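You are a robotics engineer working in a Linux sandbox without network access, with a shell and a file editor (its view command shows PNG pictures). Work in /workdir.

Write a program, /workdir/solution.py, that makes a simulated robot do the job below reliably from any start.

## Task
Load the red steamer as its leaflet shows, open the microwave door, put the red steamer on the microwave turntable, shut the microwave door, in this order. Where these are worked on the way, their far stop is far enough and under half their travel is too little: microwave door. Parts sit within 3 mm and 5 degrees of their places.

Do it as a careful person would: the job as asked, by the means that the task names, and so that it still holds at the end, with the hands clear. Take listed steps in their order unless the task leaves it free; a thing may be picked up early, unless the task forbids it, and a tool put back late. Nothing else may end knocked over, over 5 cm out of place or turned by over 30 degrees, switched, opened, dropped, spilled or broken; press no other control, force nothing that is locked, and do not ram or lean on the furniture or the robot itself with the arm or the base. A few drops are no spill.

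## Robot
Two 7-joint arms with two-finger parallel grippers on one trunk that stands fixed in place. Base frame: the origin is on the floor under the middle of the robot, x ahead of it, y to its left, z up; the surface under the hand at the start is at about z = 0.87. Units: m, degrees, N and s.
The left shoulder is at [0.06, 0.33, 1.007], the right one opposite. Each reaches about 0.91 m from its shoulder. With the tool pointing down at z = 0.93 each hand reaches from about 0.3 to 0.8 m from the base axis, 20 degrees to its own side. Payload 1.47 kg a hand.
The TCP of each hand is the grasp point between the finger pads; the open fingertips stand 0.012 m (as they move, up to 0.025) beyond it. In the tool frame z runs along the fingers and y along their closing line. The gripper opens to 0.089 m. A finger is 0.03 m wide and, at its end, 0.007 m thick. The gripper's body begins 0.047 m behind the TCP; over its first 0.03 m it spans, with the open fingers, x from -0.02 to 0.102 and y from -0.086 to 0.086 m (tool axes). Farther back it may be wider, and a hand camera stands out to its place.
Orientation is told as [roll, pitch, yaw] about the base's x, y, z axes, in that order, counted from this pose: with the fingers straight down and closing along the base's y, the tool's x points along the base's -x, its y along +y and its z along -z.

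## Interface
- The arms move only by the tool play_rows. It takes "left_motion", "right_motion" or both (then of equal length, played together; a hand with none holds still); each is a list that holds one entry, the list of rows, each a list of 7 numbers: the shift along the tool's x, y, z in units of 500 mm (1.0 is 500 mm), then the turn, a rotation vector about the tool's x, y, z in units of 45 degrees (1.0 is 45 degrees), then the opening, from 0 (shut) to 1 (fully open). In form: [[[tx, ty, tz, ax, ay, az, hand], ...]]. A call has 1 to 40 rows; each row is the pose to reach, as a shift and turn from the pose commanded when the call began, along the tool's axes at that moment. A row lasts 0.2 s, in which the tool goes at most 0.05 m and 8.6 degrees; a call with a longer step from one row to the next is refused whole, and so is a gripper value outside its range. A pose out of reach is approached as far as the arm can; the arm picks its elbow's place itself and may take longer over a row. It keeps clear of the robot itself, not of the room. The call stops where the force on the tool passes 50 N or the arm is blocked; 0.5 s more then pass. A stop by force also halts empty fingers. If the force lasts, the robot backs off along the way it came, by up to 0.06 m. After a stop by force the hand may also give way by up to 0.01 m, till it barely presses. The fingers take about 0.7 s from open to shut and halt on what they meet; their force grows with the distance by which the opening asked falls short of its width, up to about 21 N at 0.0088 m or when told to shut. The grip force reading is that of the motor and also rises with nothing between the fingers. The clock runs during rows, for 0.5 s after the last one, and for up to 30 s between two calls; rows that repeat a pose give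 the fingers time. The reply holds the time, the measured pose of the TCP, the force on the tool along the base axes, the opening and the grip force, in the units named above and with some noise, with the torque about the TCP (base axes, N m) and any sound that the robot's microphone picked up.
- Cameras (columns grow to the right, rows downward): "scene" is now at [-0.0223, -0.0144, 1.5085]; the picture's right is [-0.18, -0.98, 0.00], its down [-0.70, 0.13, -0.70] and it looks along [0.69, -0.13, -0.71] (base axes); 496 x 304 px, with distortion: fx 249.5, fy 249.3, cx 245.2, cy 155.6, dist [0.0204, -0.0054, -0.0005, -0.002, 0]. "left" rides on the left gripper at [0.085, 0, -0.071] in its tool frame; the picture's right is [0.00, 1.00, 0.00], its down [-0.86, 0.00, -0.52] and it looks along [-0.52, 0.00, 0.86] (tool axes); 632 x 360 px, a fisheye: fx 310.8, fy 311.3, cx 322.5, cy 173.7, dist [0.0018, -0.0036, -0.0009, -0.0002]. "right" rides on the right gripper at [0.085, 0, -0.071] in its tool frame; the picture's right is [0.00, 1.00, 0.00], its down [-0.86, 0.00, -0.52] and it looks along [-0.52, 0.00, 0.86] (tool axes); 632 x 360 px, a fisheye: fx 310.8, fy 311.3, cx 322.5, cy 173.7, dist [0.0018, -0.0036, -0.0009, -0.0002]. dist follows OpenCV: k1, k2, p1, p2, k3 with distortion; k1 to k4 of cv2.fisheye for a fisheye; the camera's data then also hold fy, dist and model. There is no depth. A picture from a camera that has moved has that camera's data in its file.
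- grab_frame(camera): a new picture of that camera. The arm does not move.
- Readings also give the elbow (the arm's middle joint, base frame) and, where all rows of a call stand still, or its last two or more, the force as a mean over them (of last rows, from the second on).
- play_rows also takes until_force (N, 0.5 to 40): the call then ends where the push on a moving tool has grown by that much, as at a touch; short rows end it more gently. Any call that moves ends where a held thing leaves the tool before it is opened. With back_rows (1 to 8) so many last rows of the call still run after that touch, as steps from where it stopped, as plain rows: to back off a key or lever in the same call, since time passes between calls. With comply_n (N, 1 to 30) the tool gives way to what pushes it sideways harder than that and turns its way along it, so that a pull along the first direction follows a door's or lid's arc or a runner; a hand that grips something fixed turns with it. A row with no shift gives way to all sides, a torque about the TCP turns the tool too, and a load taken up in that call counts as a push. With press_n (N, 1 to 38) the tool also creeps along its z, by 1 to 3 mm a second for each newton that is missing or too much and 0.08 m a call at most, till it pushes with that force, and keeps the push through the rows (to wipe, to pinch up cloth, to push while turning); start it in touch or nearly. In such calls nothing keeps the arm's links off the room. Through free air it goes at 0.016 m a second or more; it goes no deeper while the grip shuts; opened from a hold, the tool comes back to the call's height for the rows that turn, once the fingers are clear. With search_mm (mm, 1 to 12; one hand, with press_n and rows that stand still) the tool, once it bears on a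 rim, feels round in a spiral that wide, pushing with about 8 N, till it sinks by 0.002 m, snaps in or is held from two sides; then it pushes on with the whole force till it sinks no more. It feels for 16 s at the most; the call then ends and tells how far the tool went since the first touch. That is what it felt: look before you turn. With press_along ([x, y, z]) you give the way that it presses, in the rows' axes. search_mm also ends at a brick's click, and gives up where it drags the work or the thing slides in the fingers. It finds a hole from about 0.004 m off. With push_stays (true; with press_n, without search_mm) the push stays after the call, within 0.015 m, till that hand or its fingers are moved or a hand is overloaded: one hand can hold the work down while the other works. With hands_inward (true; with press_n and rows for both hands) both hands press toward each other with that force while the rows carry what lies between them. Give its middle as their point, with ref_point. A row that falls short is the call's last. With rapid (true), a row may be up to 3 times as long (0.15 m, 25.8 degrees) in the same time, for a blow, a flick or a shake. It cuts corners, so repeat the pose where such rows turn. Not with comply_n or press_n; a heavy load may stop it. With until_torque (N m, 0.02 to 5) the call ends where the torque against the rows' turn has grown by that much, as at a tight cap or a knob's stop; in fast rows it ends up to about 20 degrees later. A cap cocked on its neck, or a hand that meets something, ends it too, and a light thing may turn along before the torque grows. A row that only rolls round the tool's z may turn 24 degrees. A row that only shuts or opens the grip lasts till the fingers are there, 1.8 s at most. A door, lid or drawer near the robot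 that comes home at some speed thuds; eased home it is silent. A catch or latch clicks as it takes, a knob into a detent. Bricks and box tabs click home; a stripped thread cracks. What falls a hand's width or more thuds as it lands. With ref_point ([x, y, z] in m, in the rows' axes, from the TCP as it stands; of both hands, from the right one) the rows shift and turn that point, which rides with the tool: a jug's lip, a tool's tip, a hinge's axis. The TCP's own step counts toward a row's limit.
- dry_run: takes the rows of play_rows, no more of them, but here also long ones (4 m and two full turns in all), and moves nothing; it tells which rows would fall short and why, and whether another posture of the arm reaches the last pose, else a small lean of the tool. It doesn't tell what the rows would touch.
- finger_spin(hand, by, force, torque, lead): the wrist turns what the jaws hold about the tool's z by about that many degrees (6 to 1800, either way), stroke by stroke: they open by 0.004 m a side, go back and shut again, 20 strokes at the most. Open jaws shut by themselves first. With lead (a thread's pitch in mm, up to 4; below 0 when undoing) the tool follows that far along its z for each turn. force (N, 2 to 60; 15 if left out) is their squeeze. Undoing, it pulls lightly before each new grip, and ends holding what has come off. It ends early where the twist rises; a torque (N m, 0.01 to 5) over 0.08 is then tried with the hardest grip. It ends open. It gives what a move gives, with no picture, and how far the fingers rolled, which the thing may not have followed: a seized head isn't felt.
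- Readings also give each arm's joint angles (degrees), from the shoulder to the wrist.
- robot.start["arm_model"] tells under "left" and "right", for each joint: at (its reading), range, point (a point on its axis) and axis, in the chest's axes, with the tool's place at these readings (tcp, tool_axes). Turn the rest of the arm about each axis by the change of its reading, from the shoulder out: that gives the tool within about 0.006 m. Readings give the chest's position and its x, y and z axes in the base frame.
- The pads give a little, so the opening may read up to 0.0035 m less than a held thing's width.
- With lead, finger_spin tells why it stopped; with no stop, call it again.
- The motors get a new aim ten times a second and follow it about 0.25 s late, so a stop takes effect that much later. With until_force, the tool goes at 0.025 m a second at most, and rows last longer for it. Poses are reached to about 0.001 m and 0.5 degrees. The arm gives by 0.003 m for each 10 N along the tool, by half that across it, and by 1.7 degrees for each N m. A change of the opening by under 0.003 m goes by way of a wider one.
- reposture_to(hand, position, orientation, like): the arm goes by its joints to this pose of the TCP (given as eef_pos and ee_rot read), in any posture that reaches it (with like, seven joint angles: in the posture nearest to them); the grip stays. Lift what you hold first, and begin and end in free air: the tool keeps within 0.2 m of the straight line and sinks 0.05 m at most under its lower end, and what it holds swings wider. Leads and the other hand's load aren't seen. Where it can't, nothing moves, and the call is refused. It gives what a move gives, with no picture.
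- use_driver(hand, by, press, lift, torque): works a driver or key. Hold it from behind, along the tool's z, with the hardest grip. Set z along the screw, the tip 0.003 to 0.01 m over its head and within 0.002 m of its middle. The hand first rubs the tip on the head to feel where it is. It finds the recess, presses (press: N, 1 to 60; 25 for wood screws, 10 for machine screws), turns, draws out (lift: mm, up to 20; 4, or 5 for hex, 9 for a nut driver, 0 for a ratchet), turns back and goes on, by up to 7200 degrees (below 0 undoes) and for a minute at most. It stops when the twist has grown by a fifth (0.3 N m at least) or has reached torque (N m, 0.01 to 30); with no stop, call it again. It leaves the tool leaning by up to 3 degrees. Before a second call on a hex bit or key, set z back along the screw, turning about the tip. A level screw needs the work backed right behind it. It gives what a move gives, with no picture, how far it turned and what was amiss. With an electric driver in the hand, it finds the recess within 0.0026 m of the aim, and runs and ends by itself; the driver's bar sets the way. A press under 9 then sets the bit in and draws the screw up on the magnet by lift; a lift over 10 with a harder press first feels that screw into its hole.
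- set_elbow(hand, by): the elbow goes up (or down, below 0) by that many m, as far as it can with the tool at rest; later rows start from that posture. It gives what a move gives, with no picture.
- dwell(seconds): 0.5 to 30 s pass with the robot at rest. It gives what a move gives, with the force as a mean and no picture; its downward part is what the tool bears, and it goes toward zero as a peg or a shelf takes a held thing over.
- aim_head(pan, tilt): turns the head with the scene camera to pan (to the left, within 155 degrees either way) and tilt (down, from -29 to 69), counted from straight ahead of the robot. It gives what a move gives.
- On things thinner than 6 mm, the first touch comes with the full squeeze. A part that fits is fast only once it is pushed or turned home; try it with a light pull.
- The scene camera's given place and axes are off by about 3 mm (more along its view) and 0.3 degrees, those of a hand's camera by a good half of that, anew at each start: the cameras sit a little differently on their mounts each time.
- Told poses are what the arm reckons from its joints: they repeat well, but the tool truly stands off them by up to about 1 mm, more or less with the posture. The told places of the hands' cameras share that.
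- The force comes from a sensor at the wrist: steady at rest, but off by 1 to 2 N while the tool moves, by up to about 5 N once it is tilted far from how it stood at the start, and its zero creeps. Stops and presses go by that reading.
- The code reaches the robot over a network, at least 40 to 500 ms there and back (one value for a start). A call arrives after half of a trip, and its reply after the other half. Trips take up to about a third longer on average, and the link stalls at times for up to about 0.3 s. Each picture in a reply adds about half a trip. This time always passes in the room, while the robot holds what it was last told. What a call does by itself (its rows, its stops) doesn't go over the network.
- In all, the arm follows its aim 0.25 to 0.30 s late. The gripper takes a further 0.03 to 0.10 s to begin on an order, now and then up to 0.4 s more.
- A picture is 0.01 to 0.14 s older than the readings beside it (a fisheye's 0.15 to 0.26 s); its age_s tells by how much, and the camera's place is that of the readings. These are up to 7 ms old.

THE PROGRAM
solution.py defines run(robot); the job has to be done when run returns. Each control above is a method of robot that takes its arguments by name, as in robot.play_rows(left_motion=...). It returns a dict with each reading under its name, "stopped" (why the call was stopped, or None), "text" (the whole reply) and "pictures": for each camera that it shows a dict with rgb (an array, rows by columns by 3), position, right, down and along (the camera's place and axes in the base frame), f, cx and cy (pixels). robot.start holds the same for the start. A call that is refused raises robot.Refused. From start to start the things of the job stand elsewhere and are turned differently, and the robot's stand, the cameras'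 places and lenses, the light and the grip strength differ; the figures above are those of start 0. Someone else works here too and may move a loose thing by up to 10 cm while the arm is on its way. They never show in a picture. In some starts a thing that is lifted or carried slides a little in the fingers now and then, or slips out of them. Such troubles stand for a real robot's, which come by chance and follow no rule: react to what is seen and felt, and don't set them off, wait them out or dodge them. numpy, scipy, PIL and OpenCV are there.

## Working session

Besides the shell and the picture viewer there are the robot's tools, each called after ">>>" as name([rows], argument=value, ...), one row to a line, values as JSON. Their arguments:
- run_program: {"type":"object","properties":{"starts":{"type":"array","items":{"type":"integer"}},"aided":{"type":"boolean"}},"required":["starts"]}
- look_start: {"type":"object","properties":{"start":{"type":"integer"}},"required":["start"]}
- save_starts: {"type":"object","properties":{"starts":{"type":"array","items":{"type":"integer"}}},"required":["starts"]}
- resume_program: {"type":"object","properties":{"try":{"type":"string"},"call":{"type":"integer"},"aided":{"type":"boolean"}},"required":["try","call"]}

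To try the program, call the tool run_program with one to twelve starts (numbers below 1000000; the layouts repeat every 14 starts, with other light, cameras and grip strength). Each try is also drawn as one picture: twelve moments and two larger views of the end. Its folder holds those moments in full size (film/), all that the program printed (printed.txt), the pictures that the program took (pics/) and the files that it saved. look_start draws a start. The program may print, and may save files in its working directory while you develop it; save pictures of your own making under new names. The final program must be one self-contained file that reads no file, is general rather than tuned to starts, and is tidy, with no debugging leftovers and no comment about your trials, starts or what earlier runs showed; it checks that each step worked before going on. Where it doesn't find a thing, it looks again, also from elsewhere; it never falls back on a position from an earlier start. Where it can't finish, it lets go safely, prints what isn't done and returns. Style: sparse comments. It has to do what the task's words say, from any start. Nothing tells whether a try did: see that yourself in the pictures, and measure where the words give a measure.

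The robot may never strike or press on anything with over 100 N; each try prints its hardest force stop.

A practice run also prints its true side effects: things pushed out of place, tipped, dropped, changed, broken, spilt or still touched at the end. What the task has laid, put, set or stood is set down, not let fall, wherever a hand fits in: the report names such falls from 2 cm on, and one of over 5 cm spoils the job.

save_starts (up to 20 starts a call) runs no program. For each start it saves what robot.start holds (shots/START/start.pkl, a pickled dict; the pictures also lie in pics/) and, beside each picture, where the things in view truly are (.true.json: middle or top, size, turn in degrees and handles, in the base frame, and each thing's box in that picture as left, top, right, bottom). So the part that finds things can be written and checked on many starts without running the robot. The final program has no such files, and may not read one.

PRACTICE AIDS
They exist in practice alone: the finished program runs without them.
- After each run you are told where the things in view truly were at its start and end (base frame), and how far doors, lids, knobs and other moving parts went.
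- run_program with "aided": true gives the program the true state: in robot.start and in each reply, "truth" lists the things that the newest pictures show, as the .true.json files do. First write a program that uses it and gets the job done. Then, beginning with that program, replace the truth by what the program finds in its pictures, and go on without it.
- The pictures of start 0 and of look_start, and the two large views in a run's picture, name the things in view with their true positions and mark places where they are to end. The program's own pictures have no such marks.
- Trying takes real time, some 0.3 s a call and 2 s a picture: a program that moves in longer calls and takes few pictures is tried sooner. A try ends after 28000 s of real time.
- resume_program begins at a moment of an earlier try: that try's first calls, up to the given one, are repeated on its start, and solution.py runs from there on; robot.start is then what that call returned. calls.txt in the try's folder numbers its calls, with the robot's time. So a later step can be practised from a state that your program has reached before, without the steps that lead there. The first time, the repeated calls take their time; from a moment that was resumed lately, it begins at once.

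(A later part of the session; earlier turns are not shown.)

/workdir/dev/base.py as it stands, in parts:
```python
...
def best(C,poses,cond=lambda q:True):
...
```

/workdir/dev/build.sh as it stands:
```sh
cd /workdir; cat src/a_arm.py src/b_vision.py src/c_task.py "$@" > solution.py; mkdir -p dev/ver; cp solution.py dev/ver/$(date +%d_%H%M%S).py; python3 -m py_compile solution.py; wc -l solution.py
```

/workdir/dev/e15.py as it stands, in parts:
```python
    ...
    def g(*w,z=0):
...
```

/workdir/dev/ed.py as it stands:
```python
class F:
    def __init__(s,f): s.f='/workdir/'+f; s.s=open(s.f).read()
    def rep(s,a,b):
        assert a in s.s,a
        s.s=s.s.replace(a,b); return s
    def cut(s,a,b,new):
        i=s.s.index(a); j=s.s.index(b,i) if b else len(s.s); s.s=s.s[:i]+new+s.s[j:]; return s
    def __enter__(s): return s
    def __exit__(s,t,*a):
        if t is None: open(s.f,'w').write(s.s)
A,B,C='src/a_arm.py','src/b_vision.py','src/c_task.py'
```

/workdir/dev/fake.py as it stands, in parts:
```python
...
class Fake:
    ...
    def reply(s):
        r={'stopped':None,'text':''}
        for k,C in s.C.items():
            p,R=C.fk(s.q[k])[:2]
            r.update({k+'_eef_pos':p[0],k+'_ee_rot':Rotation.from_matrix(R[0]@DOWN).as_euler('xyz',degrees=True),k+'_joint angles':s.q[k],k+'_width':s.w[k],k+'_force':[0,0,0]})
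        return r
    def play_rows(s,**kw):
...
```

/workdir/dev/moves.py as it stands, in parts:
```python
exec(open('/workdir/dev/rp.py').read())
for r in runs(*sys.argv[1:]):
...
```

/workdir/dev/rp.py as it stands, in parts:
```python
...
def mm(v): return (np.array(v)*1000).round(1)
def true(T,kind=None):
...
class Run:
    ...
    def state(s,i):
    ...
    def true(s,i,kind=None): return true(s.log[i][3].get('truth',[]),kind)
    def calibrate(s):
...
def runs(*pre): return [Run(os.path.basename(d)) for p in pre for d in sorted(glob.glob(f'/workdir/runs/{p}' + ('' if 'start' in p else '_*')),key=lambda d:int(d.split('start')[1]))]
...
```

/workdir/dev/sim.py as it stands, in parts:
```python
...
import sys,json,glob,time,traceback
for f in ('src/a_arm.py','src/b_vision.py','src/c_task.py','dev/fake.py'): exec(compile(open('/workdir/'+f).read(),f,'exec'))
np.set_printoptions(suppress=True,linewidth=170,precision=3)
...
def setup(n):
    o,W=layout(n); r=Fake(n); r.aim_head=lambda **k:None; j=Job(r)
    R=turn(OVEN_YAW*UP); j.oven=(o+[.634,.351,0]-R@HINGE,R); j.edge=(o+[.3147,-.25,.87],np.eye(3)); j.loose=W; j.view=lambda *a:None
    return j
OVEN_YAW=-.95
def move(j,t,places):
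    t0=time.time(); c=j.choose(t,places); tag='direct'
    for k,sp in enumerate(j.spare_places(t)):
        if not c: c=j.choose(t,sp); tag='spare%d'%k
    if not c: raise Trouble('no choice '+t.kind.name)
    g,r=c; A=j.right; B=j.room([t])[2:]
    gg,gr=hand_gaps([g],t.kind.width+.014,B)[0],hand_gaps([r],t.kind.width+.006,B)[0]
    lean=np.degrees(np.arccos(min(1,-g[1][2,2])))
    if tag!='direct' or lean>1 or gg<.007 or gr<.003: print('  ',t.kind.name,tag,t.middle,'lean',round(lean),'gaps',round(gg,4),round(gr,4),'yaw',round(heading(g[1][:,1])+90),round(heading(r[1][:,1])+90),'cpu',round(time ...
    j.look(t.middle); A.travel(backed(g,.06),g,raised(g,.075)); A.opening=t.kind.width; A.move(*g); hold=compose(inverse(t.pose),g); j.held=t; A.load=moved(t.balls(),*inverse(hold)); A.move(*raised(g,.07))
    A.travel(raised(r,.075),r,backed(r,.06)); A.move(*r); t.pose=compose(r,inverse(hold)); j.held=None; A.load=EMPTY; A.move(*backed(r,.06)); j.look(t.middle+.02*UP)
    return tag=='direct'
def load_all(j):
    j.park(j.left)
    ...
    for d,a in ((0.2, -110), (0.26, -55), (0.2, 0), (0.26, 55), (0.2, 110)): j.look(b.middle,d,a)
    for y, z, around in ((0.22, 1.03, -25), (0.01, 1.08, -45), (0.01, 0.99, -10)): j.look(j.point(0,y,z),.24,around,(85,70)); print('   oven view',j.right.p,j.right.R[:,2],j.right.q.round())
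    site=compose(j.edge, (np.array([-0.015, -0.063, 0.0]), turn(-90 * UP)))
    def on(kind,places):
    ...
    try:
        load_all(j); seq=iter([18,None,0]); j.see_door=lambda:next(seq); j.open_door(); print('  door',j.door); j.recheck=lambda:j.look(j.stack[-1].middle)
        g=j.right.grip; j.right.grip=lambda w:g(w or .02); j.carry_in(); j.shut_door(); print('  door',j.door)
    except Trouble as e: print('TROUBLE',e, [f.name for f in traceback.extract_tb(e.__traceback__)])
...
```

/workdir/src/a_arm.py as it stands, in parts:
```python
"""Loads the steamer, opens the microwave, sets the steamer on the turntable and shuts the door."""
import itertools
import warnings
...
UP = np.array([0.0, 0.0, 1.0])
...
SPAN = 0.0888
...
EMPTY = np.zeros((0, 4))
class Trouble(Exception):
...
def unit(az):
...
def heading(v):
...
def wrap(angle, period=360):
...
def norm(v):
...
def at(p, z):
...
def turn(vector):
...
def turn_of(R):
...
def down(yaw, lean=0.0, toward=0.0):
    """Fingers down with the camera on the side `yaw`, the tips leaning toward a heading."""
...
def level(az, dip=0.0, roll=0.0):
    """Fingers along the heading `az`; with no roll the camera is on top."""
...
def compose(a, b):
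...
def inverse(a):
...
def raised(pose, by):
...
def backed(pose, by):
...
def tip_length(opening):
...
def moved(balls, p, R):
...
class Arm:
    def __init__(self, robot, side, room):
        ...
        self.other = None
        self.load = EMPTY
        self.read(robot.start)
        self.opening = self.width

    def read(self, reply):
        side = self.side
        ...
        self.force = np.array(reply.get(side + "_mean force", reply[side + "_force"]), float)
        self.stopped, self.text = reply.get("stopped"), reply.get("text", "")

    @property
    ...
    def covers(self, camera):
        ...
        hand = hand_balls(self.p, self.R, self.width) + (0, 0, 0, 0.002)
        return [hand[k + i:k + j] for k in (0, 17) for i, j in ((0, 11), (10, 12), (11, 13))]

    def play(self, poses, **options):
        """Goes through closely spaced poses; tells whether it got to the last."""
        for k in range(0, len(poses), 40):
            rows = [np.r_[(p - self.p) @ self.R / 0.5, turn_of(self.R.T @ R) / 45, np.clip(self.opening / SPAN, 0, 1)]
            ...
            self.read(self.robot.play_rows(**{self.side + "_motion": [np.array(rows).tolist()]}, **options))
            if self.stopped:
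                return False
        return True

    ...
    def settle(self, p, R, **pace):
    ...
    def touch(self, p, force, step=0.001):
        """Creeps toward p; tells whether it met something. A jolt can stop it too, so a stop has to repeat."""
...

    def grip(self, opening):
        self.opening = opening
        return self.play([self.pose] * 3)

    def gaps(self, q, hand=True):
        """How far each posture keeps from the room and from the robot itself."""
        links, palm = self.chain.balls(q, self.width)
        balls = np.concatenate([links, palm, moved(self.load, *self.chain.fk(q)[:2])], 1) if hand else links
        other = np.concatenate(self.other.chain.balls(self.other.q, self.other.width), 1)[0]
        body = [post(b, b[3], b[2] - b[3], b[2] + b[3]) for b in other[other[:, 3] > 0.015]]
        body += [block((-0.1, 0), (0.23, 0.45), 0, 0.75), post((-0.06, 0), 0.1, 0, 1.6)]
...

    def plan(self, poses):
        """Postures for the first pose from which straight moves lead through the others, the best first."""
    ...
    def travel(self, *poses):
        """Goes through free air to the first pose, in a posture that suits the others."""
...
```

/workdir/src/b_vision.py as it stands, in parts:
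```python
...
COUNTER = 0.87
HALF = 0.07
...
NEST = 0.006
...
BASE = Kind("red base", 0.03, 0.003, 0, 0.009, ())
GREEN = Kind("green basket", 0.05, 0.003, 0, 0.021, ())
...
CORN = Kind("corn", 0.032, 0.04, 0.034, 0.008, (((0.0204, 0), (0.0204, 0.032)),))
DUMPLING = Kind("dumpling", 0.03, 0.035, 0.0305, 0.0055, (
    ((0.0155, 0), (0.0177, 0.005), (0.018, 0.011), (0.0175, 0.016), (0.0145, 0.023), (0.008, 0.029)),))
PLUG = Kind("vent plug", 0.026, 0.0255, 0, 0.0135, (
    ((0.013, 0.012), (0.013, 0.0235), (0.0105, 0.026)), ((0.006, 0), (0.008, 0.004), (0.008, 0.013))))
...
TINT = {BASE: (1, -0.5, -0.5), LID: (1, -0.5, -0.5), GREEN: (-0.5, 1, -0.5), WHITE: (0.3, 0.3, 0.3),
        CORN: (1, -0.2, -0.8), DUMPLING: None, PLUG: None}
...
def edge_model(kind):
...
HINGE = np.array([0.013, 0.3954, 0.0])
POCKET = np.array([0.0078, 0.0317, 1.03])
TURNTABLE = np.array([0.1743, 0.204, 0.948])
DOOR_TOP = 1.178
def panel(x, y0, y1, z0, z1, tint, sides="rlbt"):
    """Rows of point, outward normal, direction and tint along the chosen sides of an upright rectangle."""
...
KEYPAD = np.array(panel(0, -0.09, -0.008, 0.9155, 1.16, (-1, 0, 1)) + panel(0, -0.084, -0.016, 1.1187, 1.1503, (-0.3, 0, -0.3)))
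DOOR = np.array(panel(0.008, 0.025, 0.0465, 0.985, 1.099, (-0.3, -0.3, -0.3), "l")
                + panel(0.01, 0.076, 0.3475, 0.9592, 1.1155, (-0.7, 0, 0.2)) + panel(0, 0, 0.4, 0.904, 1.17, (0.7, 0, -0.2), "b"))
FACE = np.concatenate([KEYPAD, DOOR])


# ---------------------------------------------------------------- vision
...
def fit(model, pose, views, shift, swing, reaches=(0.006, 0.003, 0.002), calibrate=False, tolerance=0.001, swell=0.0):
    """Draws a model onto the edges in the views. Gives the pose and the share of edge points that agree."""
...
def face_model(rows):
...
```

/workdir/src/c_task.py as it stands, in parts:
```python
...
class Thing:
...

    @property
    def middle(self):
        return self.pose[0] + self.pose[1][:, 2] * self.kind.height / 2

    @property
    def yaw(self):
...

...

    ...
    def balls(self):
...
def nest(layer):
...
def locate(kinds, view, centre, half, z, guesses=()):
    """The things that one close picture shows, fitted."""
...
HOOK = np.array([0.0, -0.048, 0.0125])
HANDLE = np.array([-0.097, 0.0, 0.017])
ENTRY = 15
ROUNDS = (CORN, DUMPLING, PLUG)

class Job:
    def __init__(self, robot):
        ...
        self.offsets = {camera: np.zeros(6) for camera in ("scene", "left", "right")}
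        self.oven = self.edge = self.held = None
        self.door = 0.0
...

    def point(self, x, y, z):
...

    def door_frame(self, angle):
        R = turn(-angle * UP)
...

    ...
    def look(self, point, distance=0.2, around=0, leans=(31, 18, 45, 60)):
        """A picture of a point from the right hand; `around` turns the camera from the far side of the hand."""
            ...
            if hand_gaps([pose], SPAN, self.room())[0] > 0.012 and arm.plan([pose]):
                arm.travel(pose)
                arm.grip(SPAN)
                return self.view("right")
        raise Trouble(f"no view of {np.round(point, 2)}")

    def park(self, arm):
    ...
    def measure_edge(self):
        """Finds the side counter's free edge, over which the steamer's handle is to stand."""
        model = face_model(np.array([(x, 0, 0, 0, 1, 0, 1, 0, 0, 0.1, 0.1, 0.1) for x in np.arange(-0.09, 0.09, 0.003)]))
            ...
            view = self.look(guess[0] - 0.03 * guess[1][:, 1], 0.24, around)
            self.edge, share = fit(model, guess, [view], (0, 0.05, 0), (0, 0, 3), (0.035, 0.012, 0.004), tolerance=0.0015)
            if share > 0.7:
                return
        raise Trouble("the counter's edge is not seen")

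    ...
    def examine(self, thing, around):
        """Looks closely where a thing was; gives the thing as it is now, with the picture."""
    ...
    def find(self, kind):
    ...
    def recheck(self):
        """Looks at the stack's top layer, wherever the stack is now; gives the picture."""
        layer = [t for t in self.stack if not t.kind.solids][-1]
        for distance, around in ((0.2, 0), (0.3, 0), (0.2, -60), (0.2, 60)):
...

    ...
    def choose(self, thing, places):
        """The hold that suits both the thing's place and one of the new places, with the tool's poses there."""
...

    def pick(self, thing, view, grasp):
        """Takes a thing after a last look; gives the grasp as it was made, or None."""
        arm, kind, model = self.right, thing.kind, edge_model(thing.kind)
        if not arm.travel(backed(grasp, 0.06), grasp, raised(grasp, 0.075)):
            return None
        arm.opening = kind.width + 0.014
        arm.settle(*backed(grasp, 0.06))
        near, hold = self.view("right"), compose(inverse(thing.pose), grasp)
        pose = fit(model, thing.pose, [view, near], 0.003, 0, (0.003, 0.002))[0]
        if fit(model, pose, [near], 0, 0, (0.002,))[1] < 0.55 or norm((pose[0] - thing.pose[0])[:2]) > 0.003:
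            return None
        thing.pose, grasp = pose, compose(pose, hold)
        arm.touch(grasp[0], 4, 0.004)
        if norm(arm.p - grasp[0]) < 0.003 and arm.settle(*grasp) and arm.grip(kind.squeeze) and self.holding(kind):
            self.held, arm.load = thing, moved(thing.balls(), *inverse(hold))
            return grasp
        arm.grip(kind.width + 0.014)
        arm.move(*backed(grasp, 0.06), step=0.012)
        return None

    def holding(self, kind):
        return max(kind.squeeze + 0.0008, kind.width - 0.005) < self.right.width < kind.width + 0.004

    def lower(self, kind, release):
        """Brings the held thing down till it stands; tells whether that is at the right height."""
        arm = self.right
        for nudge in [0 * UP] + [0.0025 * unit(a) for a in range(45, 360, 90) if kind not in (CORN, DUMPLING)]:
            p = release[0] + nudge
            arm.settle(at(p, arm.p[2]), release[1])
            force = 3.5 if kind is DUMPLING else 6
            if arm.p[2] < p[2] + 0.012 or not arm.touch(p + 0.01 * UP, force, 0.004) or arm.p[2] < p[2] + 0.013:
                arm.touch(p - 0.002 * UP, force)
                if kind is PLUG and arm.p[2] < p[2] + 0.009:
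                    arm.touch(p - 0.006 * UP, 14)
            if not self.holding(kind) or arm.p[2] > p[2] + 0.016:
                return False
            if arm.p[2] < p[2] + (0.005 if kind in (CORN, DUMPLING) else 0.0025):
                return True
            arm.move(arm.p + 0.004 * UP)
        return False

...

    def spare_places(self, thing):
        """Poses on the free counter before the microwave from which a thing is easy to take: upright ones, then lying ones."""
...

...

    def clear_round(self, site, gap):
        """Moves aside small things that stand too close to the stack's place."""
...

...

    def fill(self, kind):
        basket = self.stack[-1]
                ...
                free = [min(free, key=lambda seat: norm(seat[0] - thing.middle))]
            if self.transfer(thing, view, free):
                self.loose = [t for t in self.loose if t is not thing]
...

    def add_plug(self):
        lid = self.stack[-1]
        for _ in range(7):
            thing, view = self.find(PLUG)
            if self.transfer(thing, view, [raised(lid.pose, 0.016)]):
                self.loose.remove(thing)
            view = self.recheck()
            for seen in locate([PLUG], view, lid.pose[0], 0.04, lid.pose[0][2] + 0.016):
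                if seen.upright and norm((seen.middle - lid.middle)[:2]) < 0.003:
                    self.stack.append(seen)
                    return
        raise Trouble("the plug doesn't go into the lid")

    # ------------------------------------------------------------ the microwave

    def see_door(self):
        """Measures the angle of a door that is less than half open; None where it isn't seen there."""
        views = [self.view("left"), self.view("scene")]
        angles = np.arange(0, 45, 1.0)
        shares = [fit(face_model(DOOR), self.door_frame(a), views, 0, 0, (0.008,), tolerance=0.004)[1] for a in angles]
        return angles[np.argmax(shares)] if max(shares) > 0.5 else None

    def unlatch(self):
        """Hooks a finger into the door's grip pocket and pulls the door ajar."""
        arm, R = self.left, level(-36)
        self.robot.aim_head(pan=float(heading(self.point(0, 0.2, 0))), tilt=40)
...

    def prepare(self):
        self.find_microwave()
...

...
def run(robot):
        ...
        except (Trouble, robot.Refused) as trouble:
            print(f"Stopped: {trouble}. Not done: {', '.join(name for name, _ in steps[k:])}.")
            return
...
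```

View /workdir/dev/v/a.png

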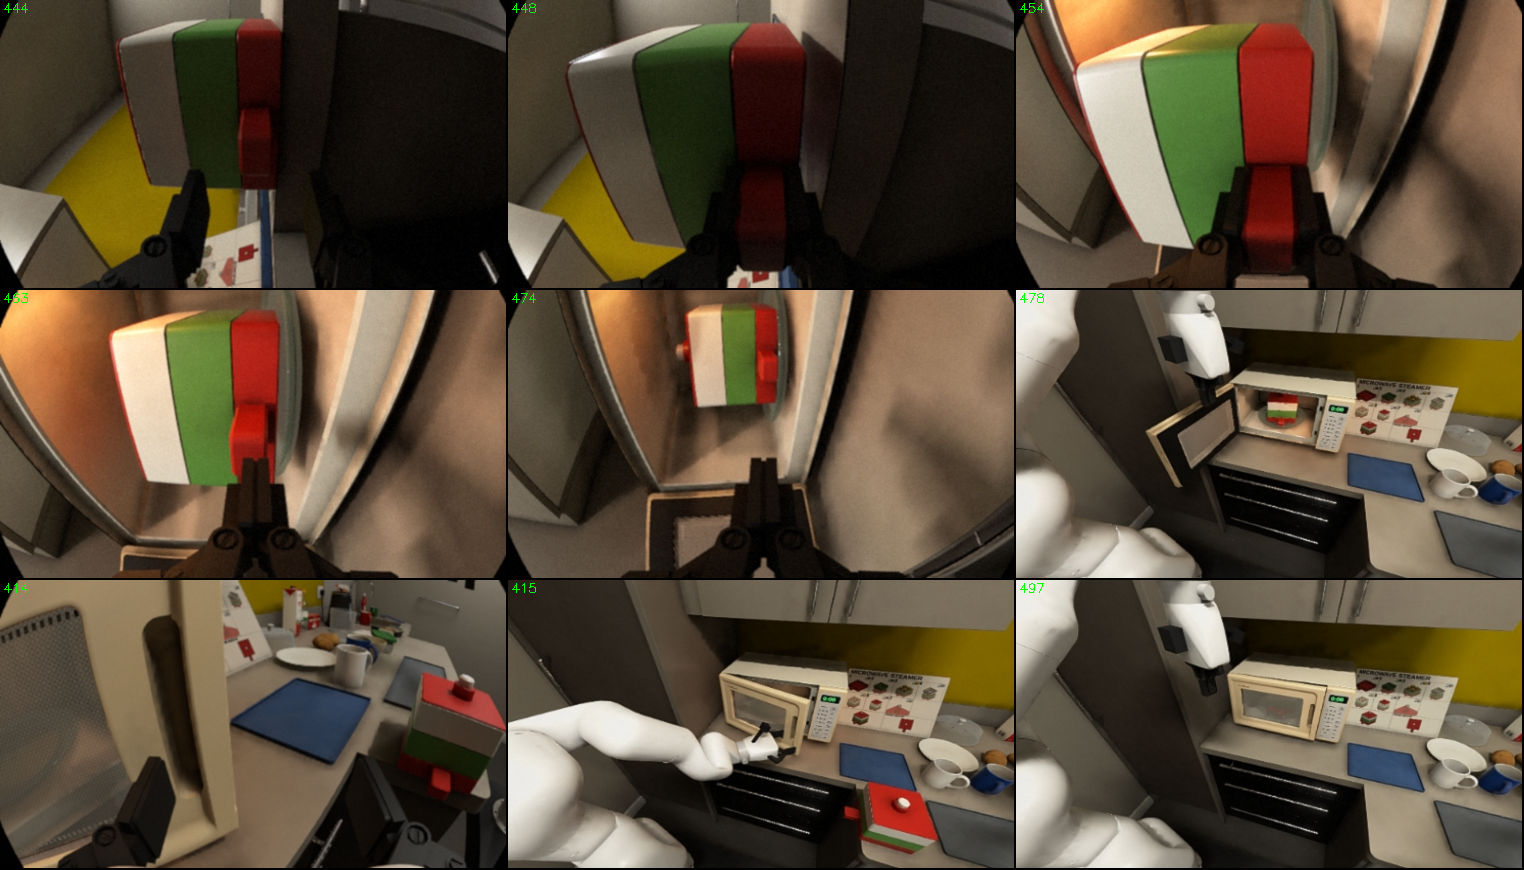

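```bash
cd /workdir && export OMP_NUM_THREADS=1 && cat > dev/t.py <<'E'
exec(open('/workdir/dev/ed.py').read())
with F(A) as f:
    f.rep('''        self.load = EMPTY
        self.read(robot.start)
        self.opening = self.width
''','''        self.load = EMPTY
        self.sounds = ""
        self.opening = robot.start[side + "_width"]
        self.read(robot.start)
''')
    f.rep('''        self.stopped, self.text = reply.get("stopped"), reply.get("text", "")
''','''        self.stopped = reply.get("stopped") or ""
        # A light hold on something soft can be reported as lost while it lasts.
        self.blocked = self.stopped and not (self.opening > 0 and "left the tool" in self.stopped)
        self.sounds += reply.get("text", "").partition("heard")[2]
''')
    f.rep('''        return [hand[k + i:k + j] for k in (0, 17) for i, j in ((0, 11), (10, 12), (11, 13))]
''','''        return [hand[k + i:k + j] for k in (0, 17) for i, j in ((0, 11), (10, 12), (11, 13))] + [moved(self.load, *self.pose)]
''')
    f.cut('        for k in range(0, len(poses), 40):','    def move(','''        for _ in range(len(poses) // 40 + 5):
            part = poses[:40]
            rows = [np.r_[(p - self.p) @ self.R / 0.5, turn_of(self.R.T @ R) / 45, np.clip(self.opening / SPAN, 0, 1)] for p, R in part]
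            self.read(self.robot.play_rows(**{self.side + "_motion": [np.array(rows).tolist()]}, **options))
            if self.blocked:
                break
            poses = poses[np.argmin([norm(p - self.p) for p, _ in part]) if self.stopped else 40:]
            if not poses:
                return True
        return False

''')
    f.cut('    def grip(self','    def gaps(','''    def grip(self, opening):
        """Sets the opening and waits till the fingers are at rest."""
        self.opening = opening
        for _ in range(4):
            before = self.width
            self.play([self.pose] * 2)
            if abs(self.width - max(before, opening)) < 0.001:
                break

''')
    f.rep('''            if self.stopped:
                return False
        raise Trouble(f"the {self.side} arm finds''','''            if self.blocked:
                return False
        raise Trouble(f"the {self.side} arm finds''')
with F(B) as f:
    f.rep('0.035, 0.0305,','0.035, 0.0323,')
    f.rep('''FACE = np.concatenate([KEYPAD, DOOR])
''','''FACE = np.concatenate([KEYPAD, DOOR])
GREEN_BAND = np.array(panel(-HALF, -HALF, HALF, BASE.height, BASE.height + GREEN.height - NEST, TINT[GREEN]))
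''')
with F(C) as f:
    f.rep('''                arm.travel(pose)
                arm.grip(SPAN)
                return self.view("right")
''','''                if not arm.travel(pose):
                    raise Trouble("the right arm has met something")
                if arm.opening < SPAN:
                    arm.grip(SPAN)
                return self.view("right")
''')
    f.rep("self.oven = self.edge = self.held = None","self.oven = self.site = self.held = self.grasp = None")
    f.rep('''            self.edge, share = fit(model, guess, [view], (0, 0.05, 0), (0, 0, 3), (0.035, 0.012, 0.004), tolerance=0.0015)
            if share > 0.7:
''','''            edge, share = fit(model, guess, [view], (0, 0.05, 0), (0, 0, 3), (0.035, 0.012, 0.004), tolerance=0.0015)
            if share > 0.7:
                self.site = compose(edge, (np.array([-0.015, -0.063, 0.0]), turn(-90 * UP)))
''')
    f.rep('''        """Finds the side counter's free edge, over which the steamer's handle is to stand."""''','''        """Finds the stack's site, where the handle stands out over the side counter's edge and fingers fit above and below it."""''')
    f.rep('''    def door_frame(self, angle):''','''    @property
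    def top(self):
        return [t for t in self.stack if not t.kind.solids][-1]

    def door_frame(self, angle):''')
    f.rep("layer = [t for t in self.stack if not t.kind.solids][-1]","layer = self.top")
    f.cut('    def pick(self','    def spare_places','''    def pick(self, thing, view, grasp):
        """Takes a thing after a last look; tells whether it is in the hand."""
        arm, kind, model = self.right, thing.kind, edge_model(thing.kind)
        if not arm.travel(backed(grasp, 0.06), grasp, raised(grasp, 0.075)):
            return False
        arm.opening = kind.width + 0.014
        arm.settle(*backed(grasp, 0.06))
        near, hold = self.view("right"), compose(inverse(thing.pose), grasp)
        pose = fit(model, thing.pose, [view, near], 0.003, 0, (0.003, 0.002))[0]
        if fit(model, pose, [near], 0, 0, (0.002,))[1] < 0.55 or norm((pose[0] - thing.pose[0])[:2]) > 0.003:
            return False
        thing.pose, grasp = pose, compose(pose, hold)
        arm.touch(grasp[0], 4, 0.004)
        if norm(arm.p - grasp[0]) < 0.003 and arm.settle(*grasp):
            arm.grip(kind.squeeze)
            if self.holding(kind):
                self.held, self.grasp, arm.load = thing, grasp, moved(thing.balls(), *inverse(hold))
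                return True
        arm.grip(kind.width + 0.014)
        arm.move(*backed(grasp, 0.06), step=0.012)
        return False

    def holding(self, kind):
        """What the opening tells. It can't tell of a dumpling, which the next look into the basket accounts for."""
        return kind is DUMPLING or max(0.001, kind.width - 0.004) < self.right.width < kind.width + 0.004

    def lower(self, release):
        """Brings the held thing down till it stands, which is early if it has slid in the fingers; tells whether it does."""
        arm, p, soft = self.right, release[0], self.held.kind is DUMPLING
        arm.settle(at(p, arm.p[2]), release[1])
        force, beyond = (3.5, 0.002) if soft else (6, 0.006)
        met = arm.touch(p + 0.014 * UP, force, 0.004) or arm.touch(p - beyond * UP, force)
        return (met or soft) and arm.p[2] < p[2] + 0.022 and self.holding(self.held.kind)

    def insert(self, release):
        """Feels for the lid's bore with the plug and pushes it in."""
        arm = self.right
        for nudge in [0 * UP, *(0.0025 * unit(np.arange(45, 360, 90)))]:
            p = release[0] + nudge
            if not self.lower((p, release[1])):
                break
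            arm.touch(p - 0.008 * UP, 12)
            if "snap" in arm.sounds or arm.p[2] < p[2] + 0.009:
                return True
            arm.move(arm.p + 0.005 * UP)
        return False

    def put(self, release, support=None):
        """Sets the held thing down, after a look to see that the layer which is to bear it is still there."""
        arm, kind = self.right, self.held.kind
        above = raised(release, 0.075)
        aside = above[0] - 0.06 * at(above[1][:, 0], 0) * bool(support and not kind.solids), above[1]
        arm.move(*raised(arm.pose, 0.07), step=0.012)
        if not (self.holding(kind) and arm.travel(aside, above, release, backed(release, 0.06))):
            return False
        if support and fit(edge_model(support.kind), support.pose, [self.view("right")], 0.001, 0, (0.003, 0.002))[1] < 0.4:
            return False
        if not (arm.move(*above, step=0.02) and arm.move(*raised(release, 0.06 if kind in (CORN, DUMPLING) else 0.035))):
            return False
        return self.insert(release) if support and kind is PLUG else self.lower(release)

    def put_back(self):
        if self.holding(self.held.kind):
            self.put(self.grasp)
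        self.let_go()

    def let_go(self):
        arm = self.right
        arm.grip(self.held.kind.width + 0.006)
        arm.move(*backed(arm.pose, 0.06), step=0.008)
        self.held, arm.load = None, EMPTY

    def transfer(self, thing, view, places, support=None):
        """Moves a thing to one of the places; tells whether it was set down there."""
        choice = self.choose(thing, places)
        direct = choice is not None
        for spare in self.spare_places(thing):
            choice = choice or self.choose(thing, spare)
        if not choice:
            raise Trouble(f"the hand can't get at the {thing.kind.name}")
        grasp, release = choice
        if not self.pick(thing, view, grasp):
            return False
        if not self.put(release, support if direct else None):
            self.put_back()
            return False
        thing.pose = compose(release, compose(inverse(self.grasp), thing.pose))
        self.let_go()
        return direct

''')
    f.cut('    def clear_round','    def fill(','''    def clear_site(self, gap):
        """Moves aside small things that stand too close to the stack's site."""
        for _ in range(6):
            close = [t for t in self.loose if t.kind.solids and np.abs((t.middle - self.site[0]) @ self.site[1]).max() < HALF + t.radius + gap]
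            if not close:
                return
            thing, view = self.examine(close[0], 0)
            if thing:
                self.transfer(thing, view, [])

    def on_site(self, base, tolerance):
        return norm((base.pose[0] - self.site[0])[:2]) < tolerance and norm(base.pose[1][:2, 0] - self.site[1][:2, 0]) * HALF < tolerance

    def place_base(self):
        self.clear_site(0.01)
        for _ in range(7):
            base, view = self.find(BASE)
            if self.on_site(base, 0.004):
                base.pose = at(base.pose[0], COUNTER), turn(base.yaw * UP)
                self.loose.remove(base)
                self.stack.append(base)
                return self.clear_site(0.055)
            self.transfer(base, view, [self.site])
        raise Trouble("the base doesn't stay at the counter's edge")

    def see_layer(self, thing):
        for around in (0, -60, 60):
            view = self.look(thing.pose[0] + thing.kind.height * UP, 0.2, around)
            for seen in locate([thing.kind], view, thing.pose[0], 0.2, thing.pose[0][2], [thing]):
                thing.pose = seen.pose
                yield view

    def add_layer(self, kind):
        for _ in range(7):
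            thing, view = self.find(kind)
            home, place = thing.pose, nest(self.top)
            if self.transfer(thing, view, [place], self.top):
                for next_place in (place, home):
                    for view in self.see_layer(thing):
                        p, R = thing.pose
                        if abs(p[2] - place[0][2]) + HALF * norm(R[:2, 2]) < 0.003:
                            thing.pose = at(p, place[0][2]), turn(thing.yaw * UP)
                            self.loose.remove(thing)
                            self.stack.append(thing)
                            return
                    self.transfer(thing, view, [next_place])
            self.recheck()
        raise Trouble(f"the {kind.name} doesn't sit on the stack")

''')
    f.rep("if self.transfer(thing, view, free):","if self.transfer(thing, view, free, basket):")
    f.cut('    def add_plug','    # ------------------------------------------------------------ the microwave','''    def add_plug(self):
        arm, lid = self.right, self.top
        for _ in range(7):
            thing, view = self.find(PLUG)
            arm.sounds = ""
            if self.transfer(thing, view, [raised(lid.pose, BORE)], lid):
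                self.loose.remove(thing)
            for seen in locate([PLUG], self.recheck(), lid.pose[0], 0.04, lid.pose[0][2] + BORE):
                if seen.upright and norm((seen.middle - lid.middle)[:2]) < 0.003:
                    self.stack.append(seen)
                    return "snap" in arm.sounds or self.press_home(seen)
        raise Trouble("the plug doesn't go into the lid")

    def press_home(self, plug):
        arm = self.right
        seated = plug.pose[0] + (PLUG.height + tip_length(0)) * UP, down(0)
        arm.grip(0)
        arm.travel(raised(seated, 0.03), seated)
        met = arm.touch(seated[0] - 0.01 * UP, 18)
        proud = arm.p[2] - seated[0][2]
        arm.move(*raised(seated, 0.05))
        if not met or (proud > 0.003 and "snap" not in arm.sounds):
            raise Trouble("the plug doesn't go home")

''')
    f.rep("ENTRY = 15\n","BORE = 0.016\nENTRY = 15\n")
    f.cut('    def see_door','    def prepare','''    def see_door(self, *cameras):
        """Measures the angle of a door that is less than half open; gives 90 where it isn't seen there."""
        views, angles = [self.view(camera) for camera in ("scene", *cameras)], np.arange(0, 45, 1.0)
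        shares = [fit(face_model(DOOR), self.door_frame(a), views, 0, 0, (0.008,), tolerance=0.004)[1] for a in angles]
        return angles[np.argmax(shares)] if max(shares) > 0.5 else 90

    def hook(self, dip, depth, angle=0.0, aside=0.0):
        """The open hand with one finger reaching slantwise into the door's grip pocket."""
        R = level(-36, dip)
        return compose(self.door_frame(angle), backed((POCKET + (0, aside, 0) - R @ HOOK, R), -depth))

    def unlatch(self):
        """Pulls the door ajar with whichever arm reaches its pocket best."""
        paths = {dip: [self.hook(dip, *stop) for stop in ((-0.08, 0), (0.021, 0), (0.021, 18), (-0.05, 18))] for dip in (0, 10, 20)}
        ways = [(merit - dip / 500, arm, dip) for arm in (self.left, self.right) for dip in paths for merit, _ in arm.plan(paths[dip])]
        if not ways:
            raise Trouble("neither arm reaches the door")
        _, arm, dip = max(ways, key=lambda way: way[0])
        for aside in (0, 0.002, -0.002, 0.004, -0.004):
            arm.grip(SPAN)
            arm.travel(*paths[dip])
            arm.settle(*self.hook(dip, -0.02, 0, aside))
            goal = self.hook(dip, 0.021, 0, aside)
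            arm.touch(goal[0], 5, 0.002)
            depth = 0.021 + (arm.p - goal[0]) @ goal[1][:, 2]
            if depth > 0.014:
                arm.play([self.hook(dip, depth, angle, aside - 0.002) for angle in np.linspace(0.5, 18, 36)])
            arm.move(*backed(arm.pose, 0.07), step=0.004)
            self.door = self.see_door(arm.side)
            if 12 < self.door < 45:
                return self.park(self.right)
            if 2 < self.door < 45:
                self.shut_door()
            self.door = 0.0
        raise Trouble("the door doesn't come open")

    def push_door(self, end, force=6):
        """Swings the door with a fingertip laid against its top edge, the last part gently."""
        arm, way = self.left, np.sign(end - self.door)
        start, lead = (self.door, 0.06) if way > 0 else (min(self.door + 3, 100), -0.04)

        def finger(angle, gap=0.0, z=DOOR_TOP - 0.023):
            lean, radius = (np.interp(angle, (20, 85), ends) for ends in ((45, 0), (0.28, 0.32)))
            tip = HINGE + radius * unit(-90 - angle) + (lead + way * gap) * unit(-angle) + z * UP
            return compose(self.oven, backed((tip, down(-0.8 * angle, lean, -0.8 * angle)), tip_length(0)))

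        arm.grip(0)
        arm.travel(finger(start, 0.015, 1.23), *map(finger, np.linspace(start, end, 3)))
        if arm.touch(finger(start, 0.015)[0], 5, 0.005):
            arm.move(*finger(start, 0.015, 1.23))
            raise Trouble("the finger doesn't get past the door's top edge")
        arm.move(*finger(start), step=0.004)
        if arm.play([finger(angle) for angle in np.linspace(start, end - 10 * way, 30)]):
            arm.play([finger(angle) for angle in np.linspace(end - 10 * way, end, 40)], until_force=force)
        tip = (arm.p + tip_length(0) * arm.R[:, 2] - self.point(*HINGE)) @ self.oven[1]
        self.door = np.clip(wrap(-90 - heading(tip)) + np.degrees(np.arcsin(lead / norm(tip[:2]))), 0, 100)
        arm.move(*finger(self.door, 0.02), step=0.01)
        arm.move(*finger(self.door, 0.02, 1.23))

    def open_door(self):
        self.park(self.right)
        self.robot.aim_head(pan=float(heading(self.point(0, 0.2, 0))), tilt=40)
        self.unlatch()
        self.push_door(55)
        self.push_door(103)
        self.park(self.left)
        if min(self.door, self.see_door()) < 85:
            raise Trouble("the door isn't wide open")

    def shut_door(self):
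        self.park(self.right)
        if self.door > 60:
            self.push_door(50)
        for force in (16, 22, 28):
            self.left.sounds = ""
            self.push_door(-6, force)
            self.park(self.left)
            self.door = self.see_door()
            if self.door <= (2 if "click" in self.left.sounds else 0):
                return
            if self.door > 45:
                break
        raise Trouble("the door isn't seen shut")

    def in_oven(self, r, z, dip):
        """The tool lying on its side, pointing at the turntable's middle from r away and z above."""
        return compose(self.oven, (TURNTABLE - r * unit(ENTRY) + z * UP, level(ENTRY, dip, 90)))

    def has_handle(self):
        return abs(self.right.width - 0.021) < 0.004

    def leave_handle(self):
        """Sets the steamer down where it is and draws the fingers off its handle."""
        arm = self.right
        if self.has_handle():
            arm.touch(arm.p - 0.026 * UP, 4)
            arm.grip(0.024)
        arm.grip(0.032)
        arm.move(*backed(arm.pose, 0.055), step=0.005)

    def lift_steamer(self, onward):
        """Takes the handle between the fingers from above and below and lifts the steamer a little; gives that pose."""
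        arm = self.right
        for _ in range(4):
            self.recheck()
            grasp = compose(self.stack[0].pose, (HANDLE, level(0, 0, 90)))
            ready, lifted = backed(grasp, 0.07), raised(grasp, 0.02)
            arm.grip(0.05)
            arm.travel(raised(ready, 0.12), ready, grasp, raised(grasp, 0.106), *onward)
            if arm.settle(*ready) and not arm.touch(grasp[0], 5, 0.004):
                empty = arm.force[2]
                arm.grip(0)
                if self.has_handle() and arm.move(*lifted, step=0.002) and self.has_handle() and empty - arm.force[2] > 5.5:
                    return lifted
            self.leave_handle()
            arm.move(*raised(ready, 0.12))
        raise Trouble("the steamer can't be lifted by its handle")

    def carry_in(self):
        """Carries the steamer in as far as the hand goes, then slides it off the turntable's rim to its middle."""
        arm = self.right
        onward = [self.in_oven(r, 0.045, dip) for r, dip in ((0.36, -1), (0.24, -1), (0.1545, 4))]
        lifted = self.lift_steamer(onward)
        path = [lifted, raised(lifted, 0.086), *onward]
        for k, step in enumerate((0.01, 0.015, 0.01, 0.006)):
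            if not (arm.move(*path[k + 1], step=step, swing=3) and self.has_handle()):
                for pose in path[k::-1]:
                    arm.move(*pose, step=0.01, swing=3)
                self.leave_handle()
                raise Trouble("the steamer doesn't get into the microwave")
        self.leave_handle()
        self.stack = []
        arm.grip(0)
        for _ in range(2):
            for r, z, step in ((0.182, 0.037, 0.02), (0.145, 0.036, 0.002), (0.13, 0.03, 0.002), (0.12, 0.026, 0.002), (0.114, 0.026, 0.002),
                               (0.14, 0.042, 0.005), (0.22, 0.052, 0.02), (0.31, 0.052, 0.02)):
                arm.move(*backed(self.in_oven(r, z, 8), tip_length(0)), step=step)
            middle = compose(self.oven, (TURNTABLE, turn(ENTRY * UP)))
            pose, share = fit(face_model(GREEN_BAND), middle, [self.view("right")], (0.01, 0.01, 0.003), (1, 1, 5), (0.02, 0.01, 0.005), tolerance=0.003)
            if share > 0.6 and norm(pose[0] - middle[0]) < 0.025:
                return
        raise Trouble("the steamer isn't seen in the middle of the turntable")

    def give_up(self):
        """Sets down what is held and takes the hands away, as far as that can be done."""
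        for action in [self.put_back] * bool(self.held) + [lambda: self.park(self.right), lambda: self.park(self.left)]:
            with contextlib.suppress(Trouble, self.robot.Refused):
                action()

''')
    f.rep('''            print(f"Stopped:''','''            job.give_up()
            print(f"Stopped:''')
with F(A) as f: f.rep("import itertools","import contextlib\nimport itertools")
with F('dev/sim.py') as f:
    f.rep("j.edge=(o+[.3147,-.25,.87],np.eye(3))","j.site=(o+[.2997,-.313,.87],turn(-90*UP))").rep("    site=compose(j.edge, (np.array([-0.015, -0.063, 0.0]), turn(-90 * UP)))","    site=j.site")
    f.rep("seq=iter([18,None,0]); j.see_door=lambda:next(seq)","seq=iter([18,90,0]); j.see_door=lambda *a:(a and print('  hook',a),next(seq))[1]")
    f.rep("j.right.grip=lambda w:g(w or .02); j.carry_in()","j.right.grip=lambda w:g(w or .02); fit=lambda m,p,*a,**k:(p,1); j.carry_in()")
    f.rep("; print('   oven view',j.right.p,j.right.R[:,2],j.right.q.round())","")
    f.rep("A.travel(raised(r,.075),r,backed(r,.06));","ab=raised(r,.075); A.travel((ab[0]-.06*at(ab[1][:,0],0)*(not t.kind.solids and t.kind is not BASE),ab[1]),ab,r,backed(r,.06));")
with F('dev/fake.py') as f: f.rep("k+'_force':[0,0,0]","k+'_force':[0,0,-7.5*(abs(s.w[k]-.02)<1e-4)]")
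E
python3 dev/t.py && (python3 dev/sim.py 0 3 7 > dev/v/s1.txt 2>&1 & python3 dev/sim.py 9 10 12 > dev/v/s2.txt 2>&1; wait; cat dev/v/s1.txt dev/v/s2.txt | grep -v direct)
```

```text
layout 0
  hook ('right',)
  door 100.0
  door 0
  cpu 17
layout 3
  hook ('left',)
  door 100.0
  door 0
  cpu 10
layout 7
  hook ('left',)
  door 100.0
  door 0
  cpu 11
layout 9
  hook ('right',)
  door 100.0
  door 0
  cpu 13
layout 10
  hook ('right',)
  door 100.0
  door 0
  cpu 12
layout 12
   vent plug spare0 [ 0.43  -0.336  0.883] lean 30 gaps 0.0218 0.0429 yaw 180 30 cpu 0.1
  hook ('right',)
  door 100.0
  door 0
  cpu 16
```

```bash
cd /workdir && export OMP_NUM_THREADS=1 && cat > dev/putchk.py <<'E'
exec(open('/workdir/dev/rp.py').read())
for r in runs(*sys.argv[1:]):
    r.calibrate(); j=r.job; S={}
    for i in r.find('put'):
        P=r.state(i).right.pose; T=r.true(i)
        held=max((t for t in T if norm((t.middle-P[0])[:2])<.08),key=lambda t:t.pose[0][2],default=None)
        sup=[t for t in T if t is not held and not t.kind.solids and norm((t.middle-r.o)[:2]-(.297,-.313))<.02]
        if not sup or not held or held.kind is BASE: continue
        s=max(sup,key=lambda t:t.pose[0][2]); j.right.load=moved(moved(held.balls(),*held.pose),*inverse(P)); v=r.view(i); j.right.load=EMPTY
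        sh=[fit(edge_model(s.kind),(s.pose[0]+d,s.pose[1]),[v],.001,0,(.003,.002))[1] for d in (0*UP,.02*unit(30),.03*unit(140),.04*unit(250))]
        S.setdefault(held.kind.name[:3],[]).append((sh[0],max(sh[1:])))
    out=[f"{k} {np.min(a,0)[0]:.2f}/{np.max(a,0)[1]:.2f}" for k,a in S.items()]
    j.oven=(A_([.6144,-.0441,0])+at(r.o,0),turn(-.95*UP))
    for i in [i for i in r.find('carry_in/view') if r.log[i][2]['camera']=='right'][-1:]:
        m=compose(j.oven,(TURNTABLE,turn(ENTRY*UP))); p,s=fit(face_model(GREEN_BAND), m, [r.view(i)], (0.01, 0.01, 0.003), (1, 1, 5), (0.02, 0.01, 0.005), tolerance=0.003)
        out.append(f"oven {mm(p[0]-m[0])} {s:.2f} true {[mm(t.pose[0]-m[0]) for t in r.true(i,BASE)]}")
    print(r.name,*out)
E
python3 dev/putchk.py 021; sh dev/build.sh dev/wrap.py
```

```text
021_start1 gre 0.00/0.10 cor 0.85/0.12 whi 0.00/0.00 dum 0.99/0.18
021_start3 gre 0.00/0.00 cor 0.97/0.17 whi 0.00/0.00 dum 0.82/0.21
021_start4 gre 0.00/0.00 cor 0.00/0.12 whi 0.00/0.00 dum 0.88/0.24
021_start7 gre 0.00/0.19 cor 0.81/0.19 whi 0.00/0.00 dum 0.88/0.27
021_start9 gre 0.00/0.10 cor 0.95/0.15 whi 0.00/0.00 dum 0.83/0.29 lid 0.00/0.00 ven 1.00/0.05
021_start10 gre 0.00/0.10 cor 0.72/0.14 whi 0.00/0.00 dum 0.84/0.34 lid 0.00/0.00 ven 0.97/0.01 oven [3.2 2.3 1.2] 1.00 true [array([-1.5,  1.6,  0. ])]
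021_start12 gre 0.00/0.00 cor 0.89/0.12 whi 0.00/0.00
021_start14 gre 0.00/0.00 cor 0.91/0.12 whi 0.00/0.00 dum 0.88/0.25 lid 0.00/0.00 ven 1.00/0.03
1406 solution.py
```

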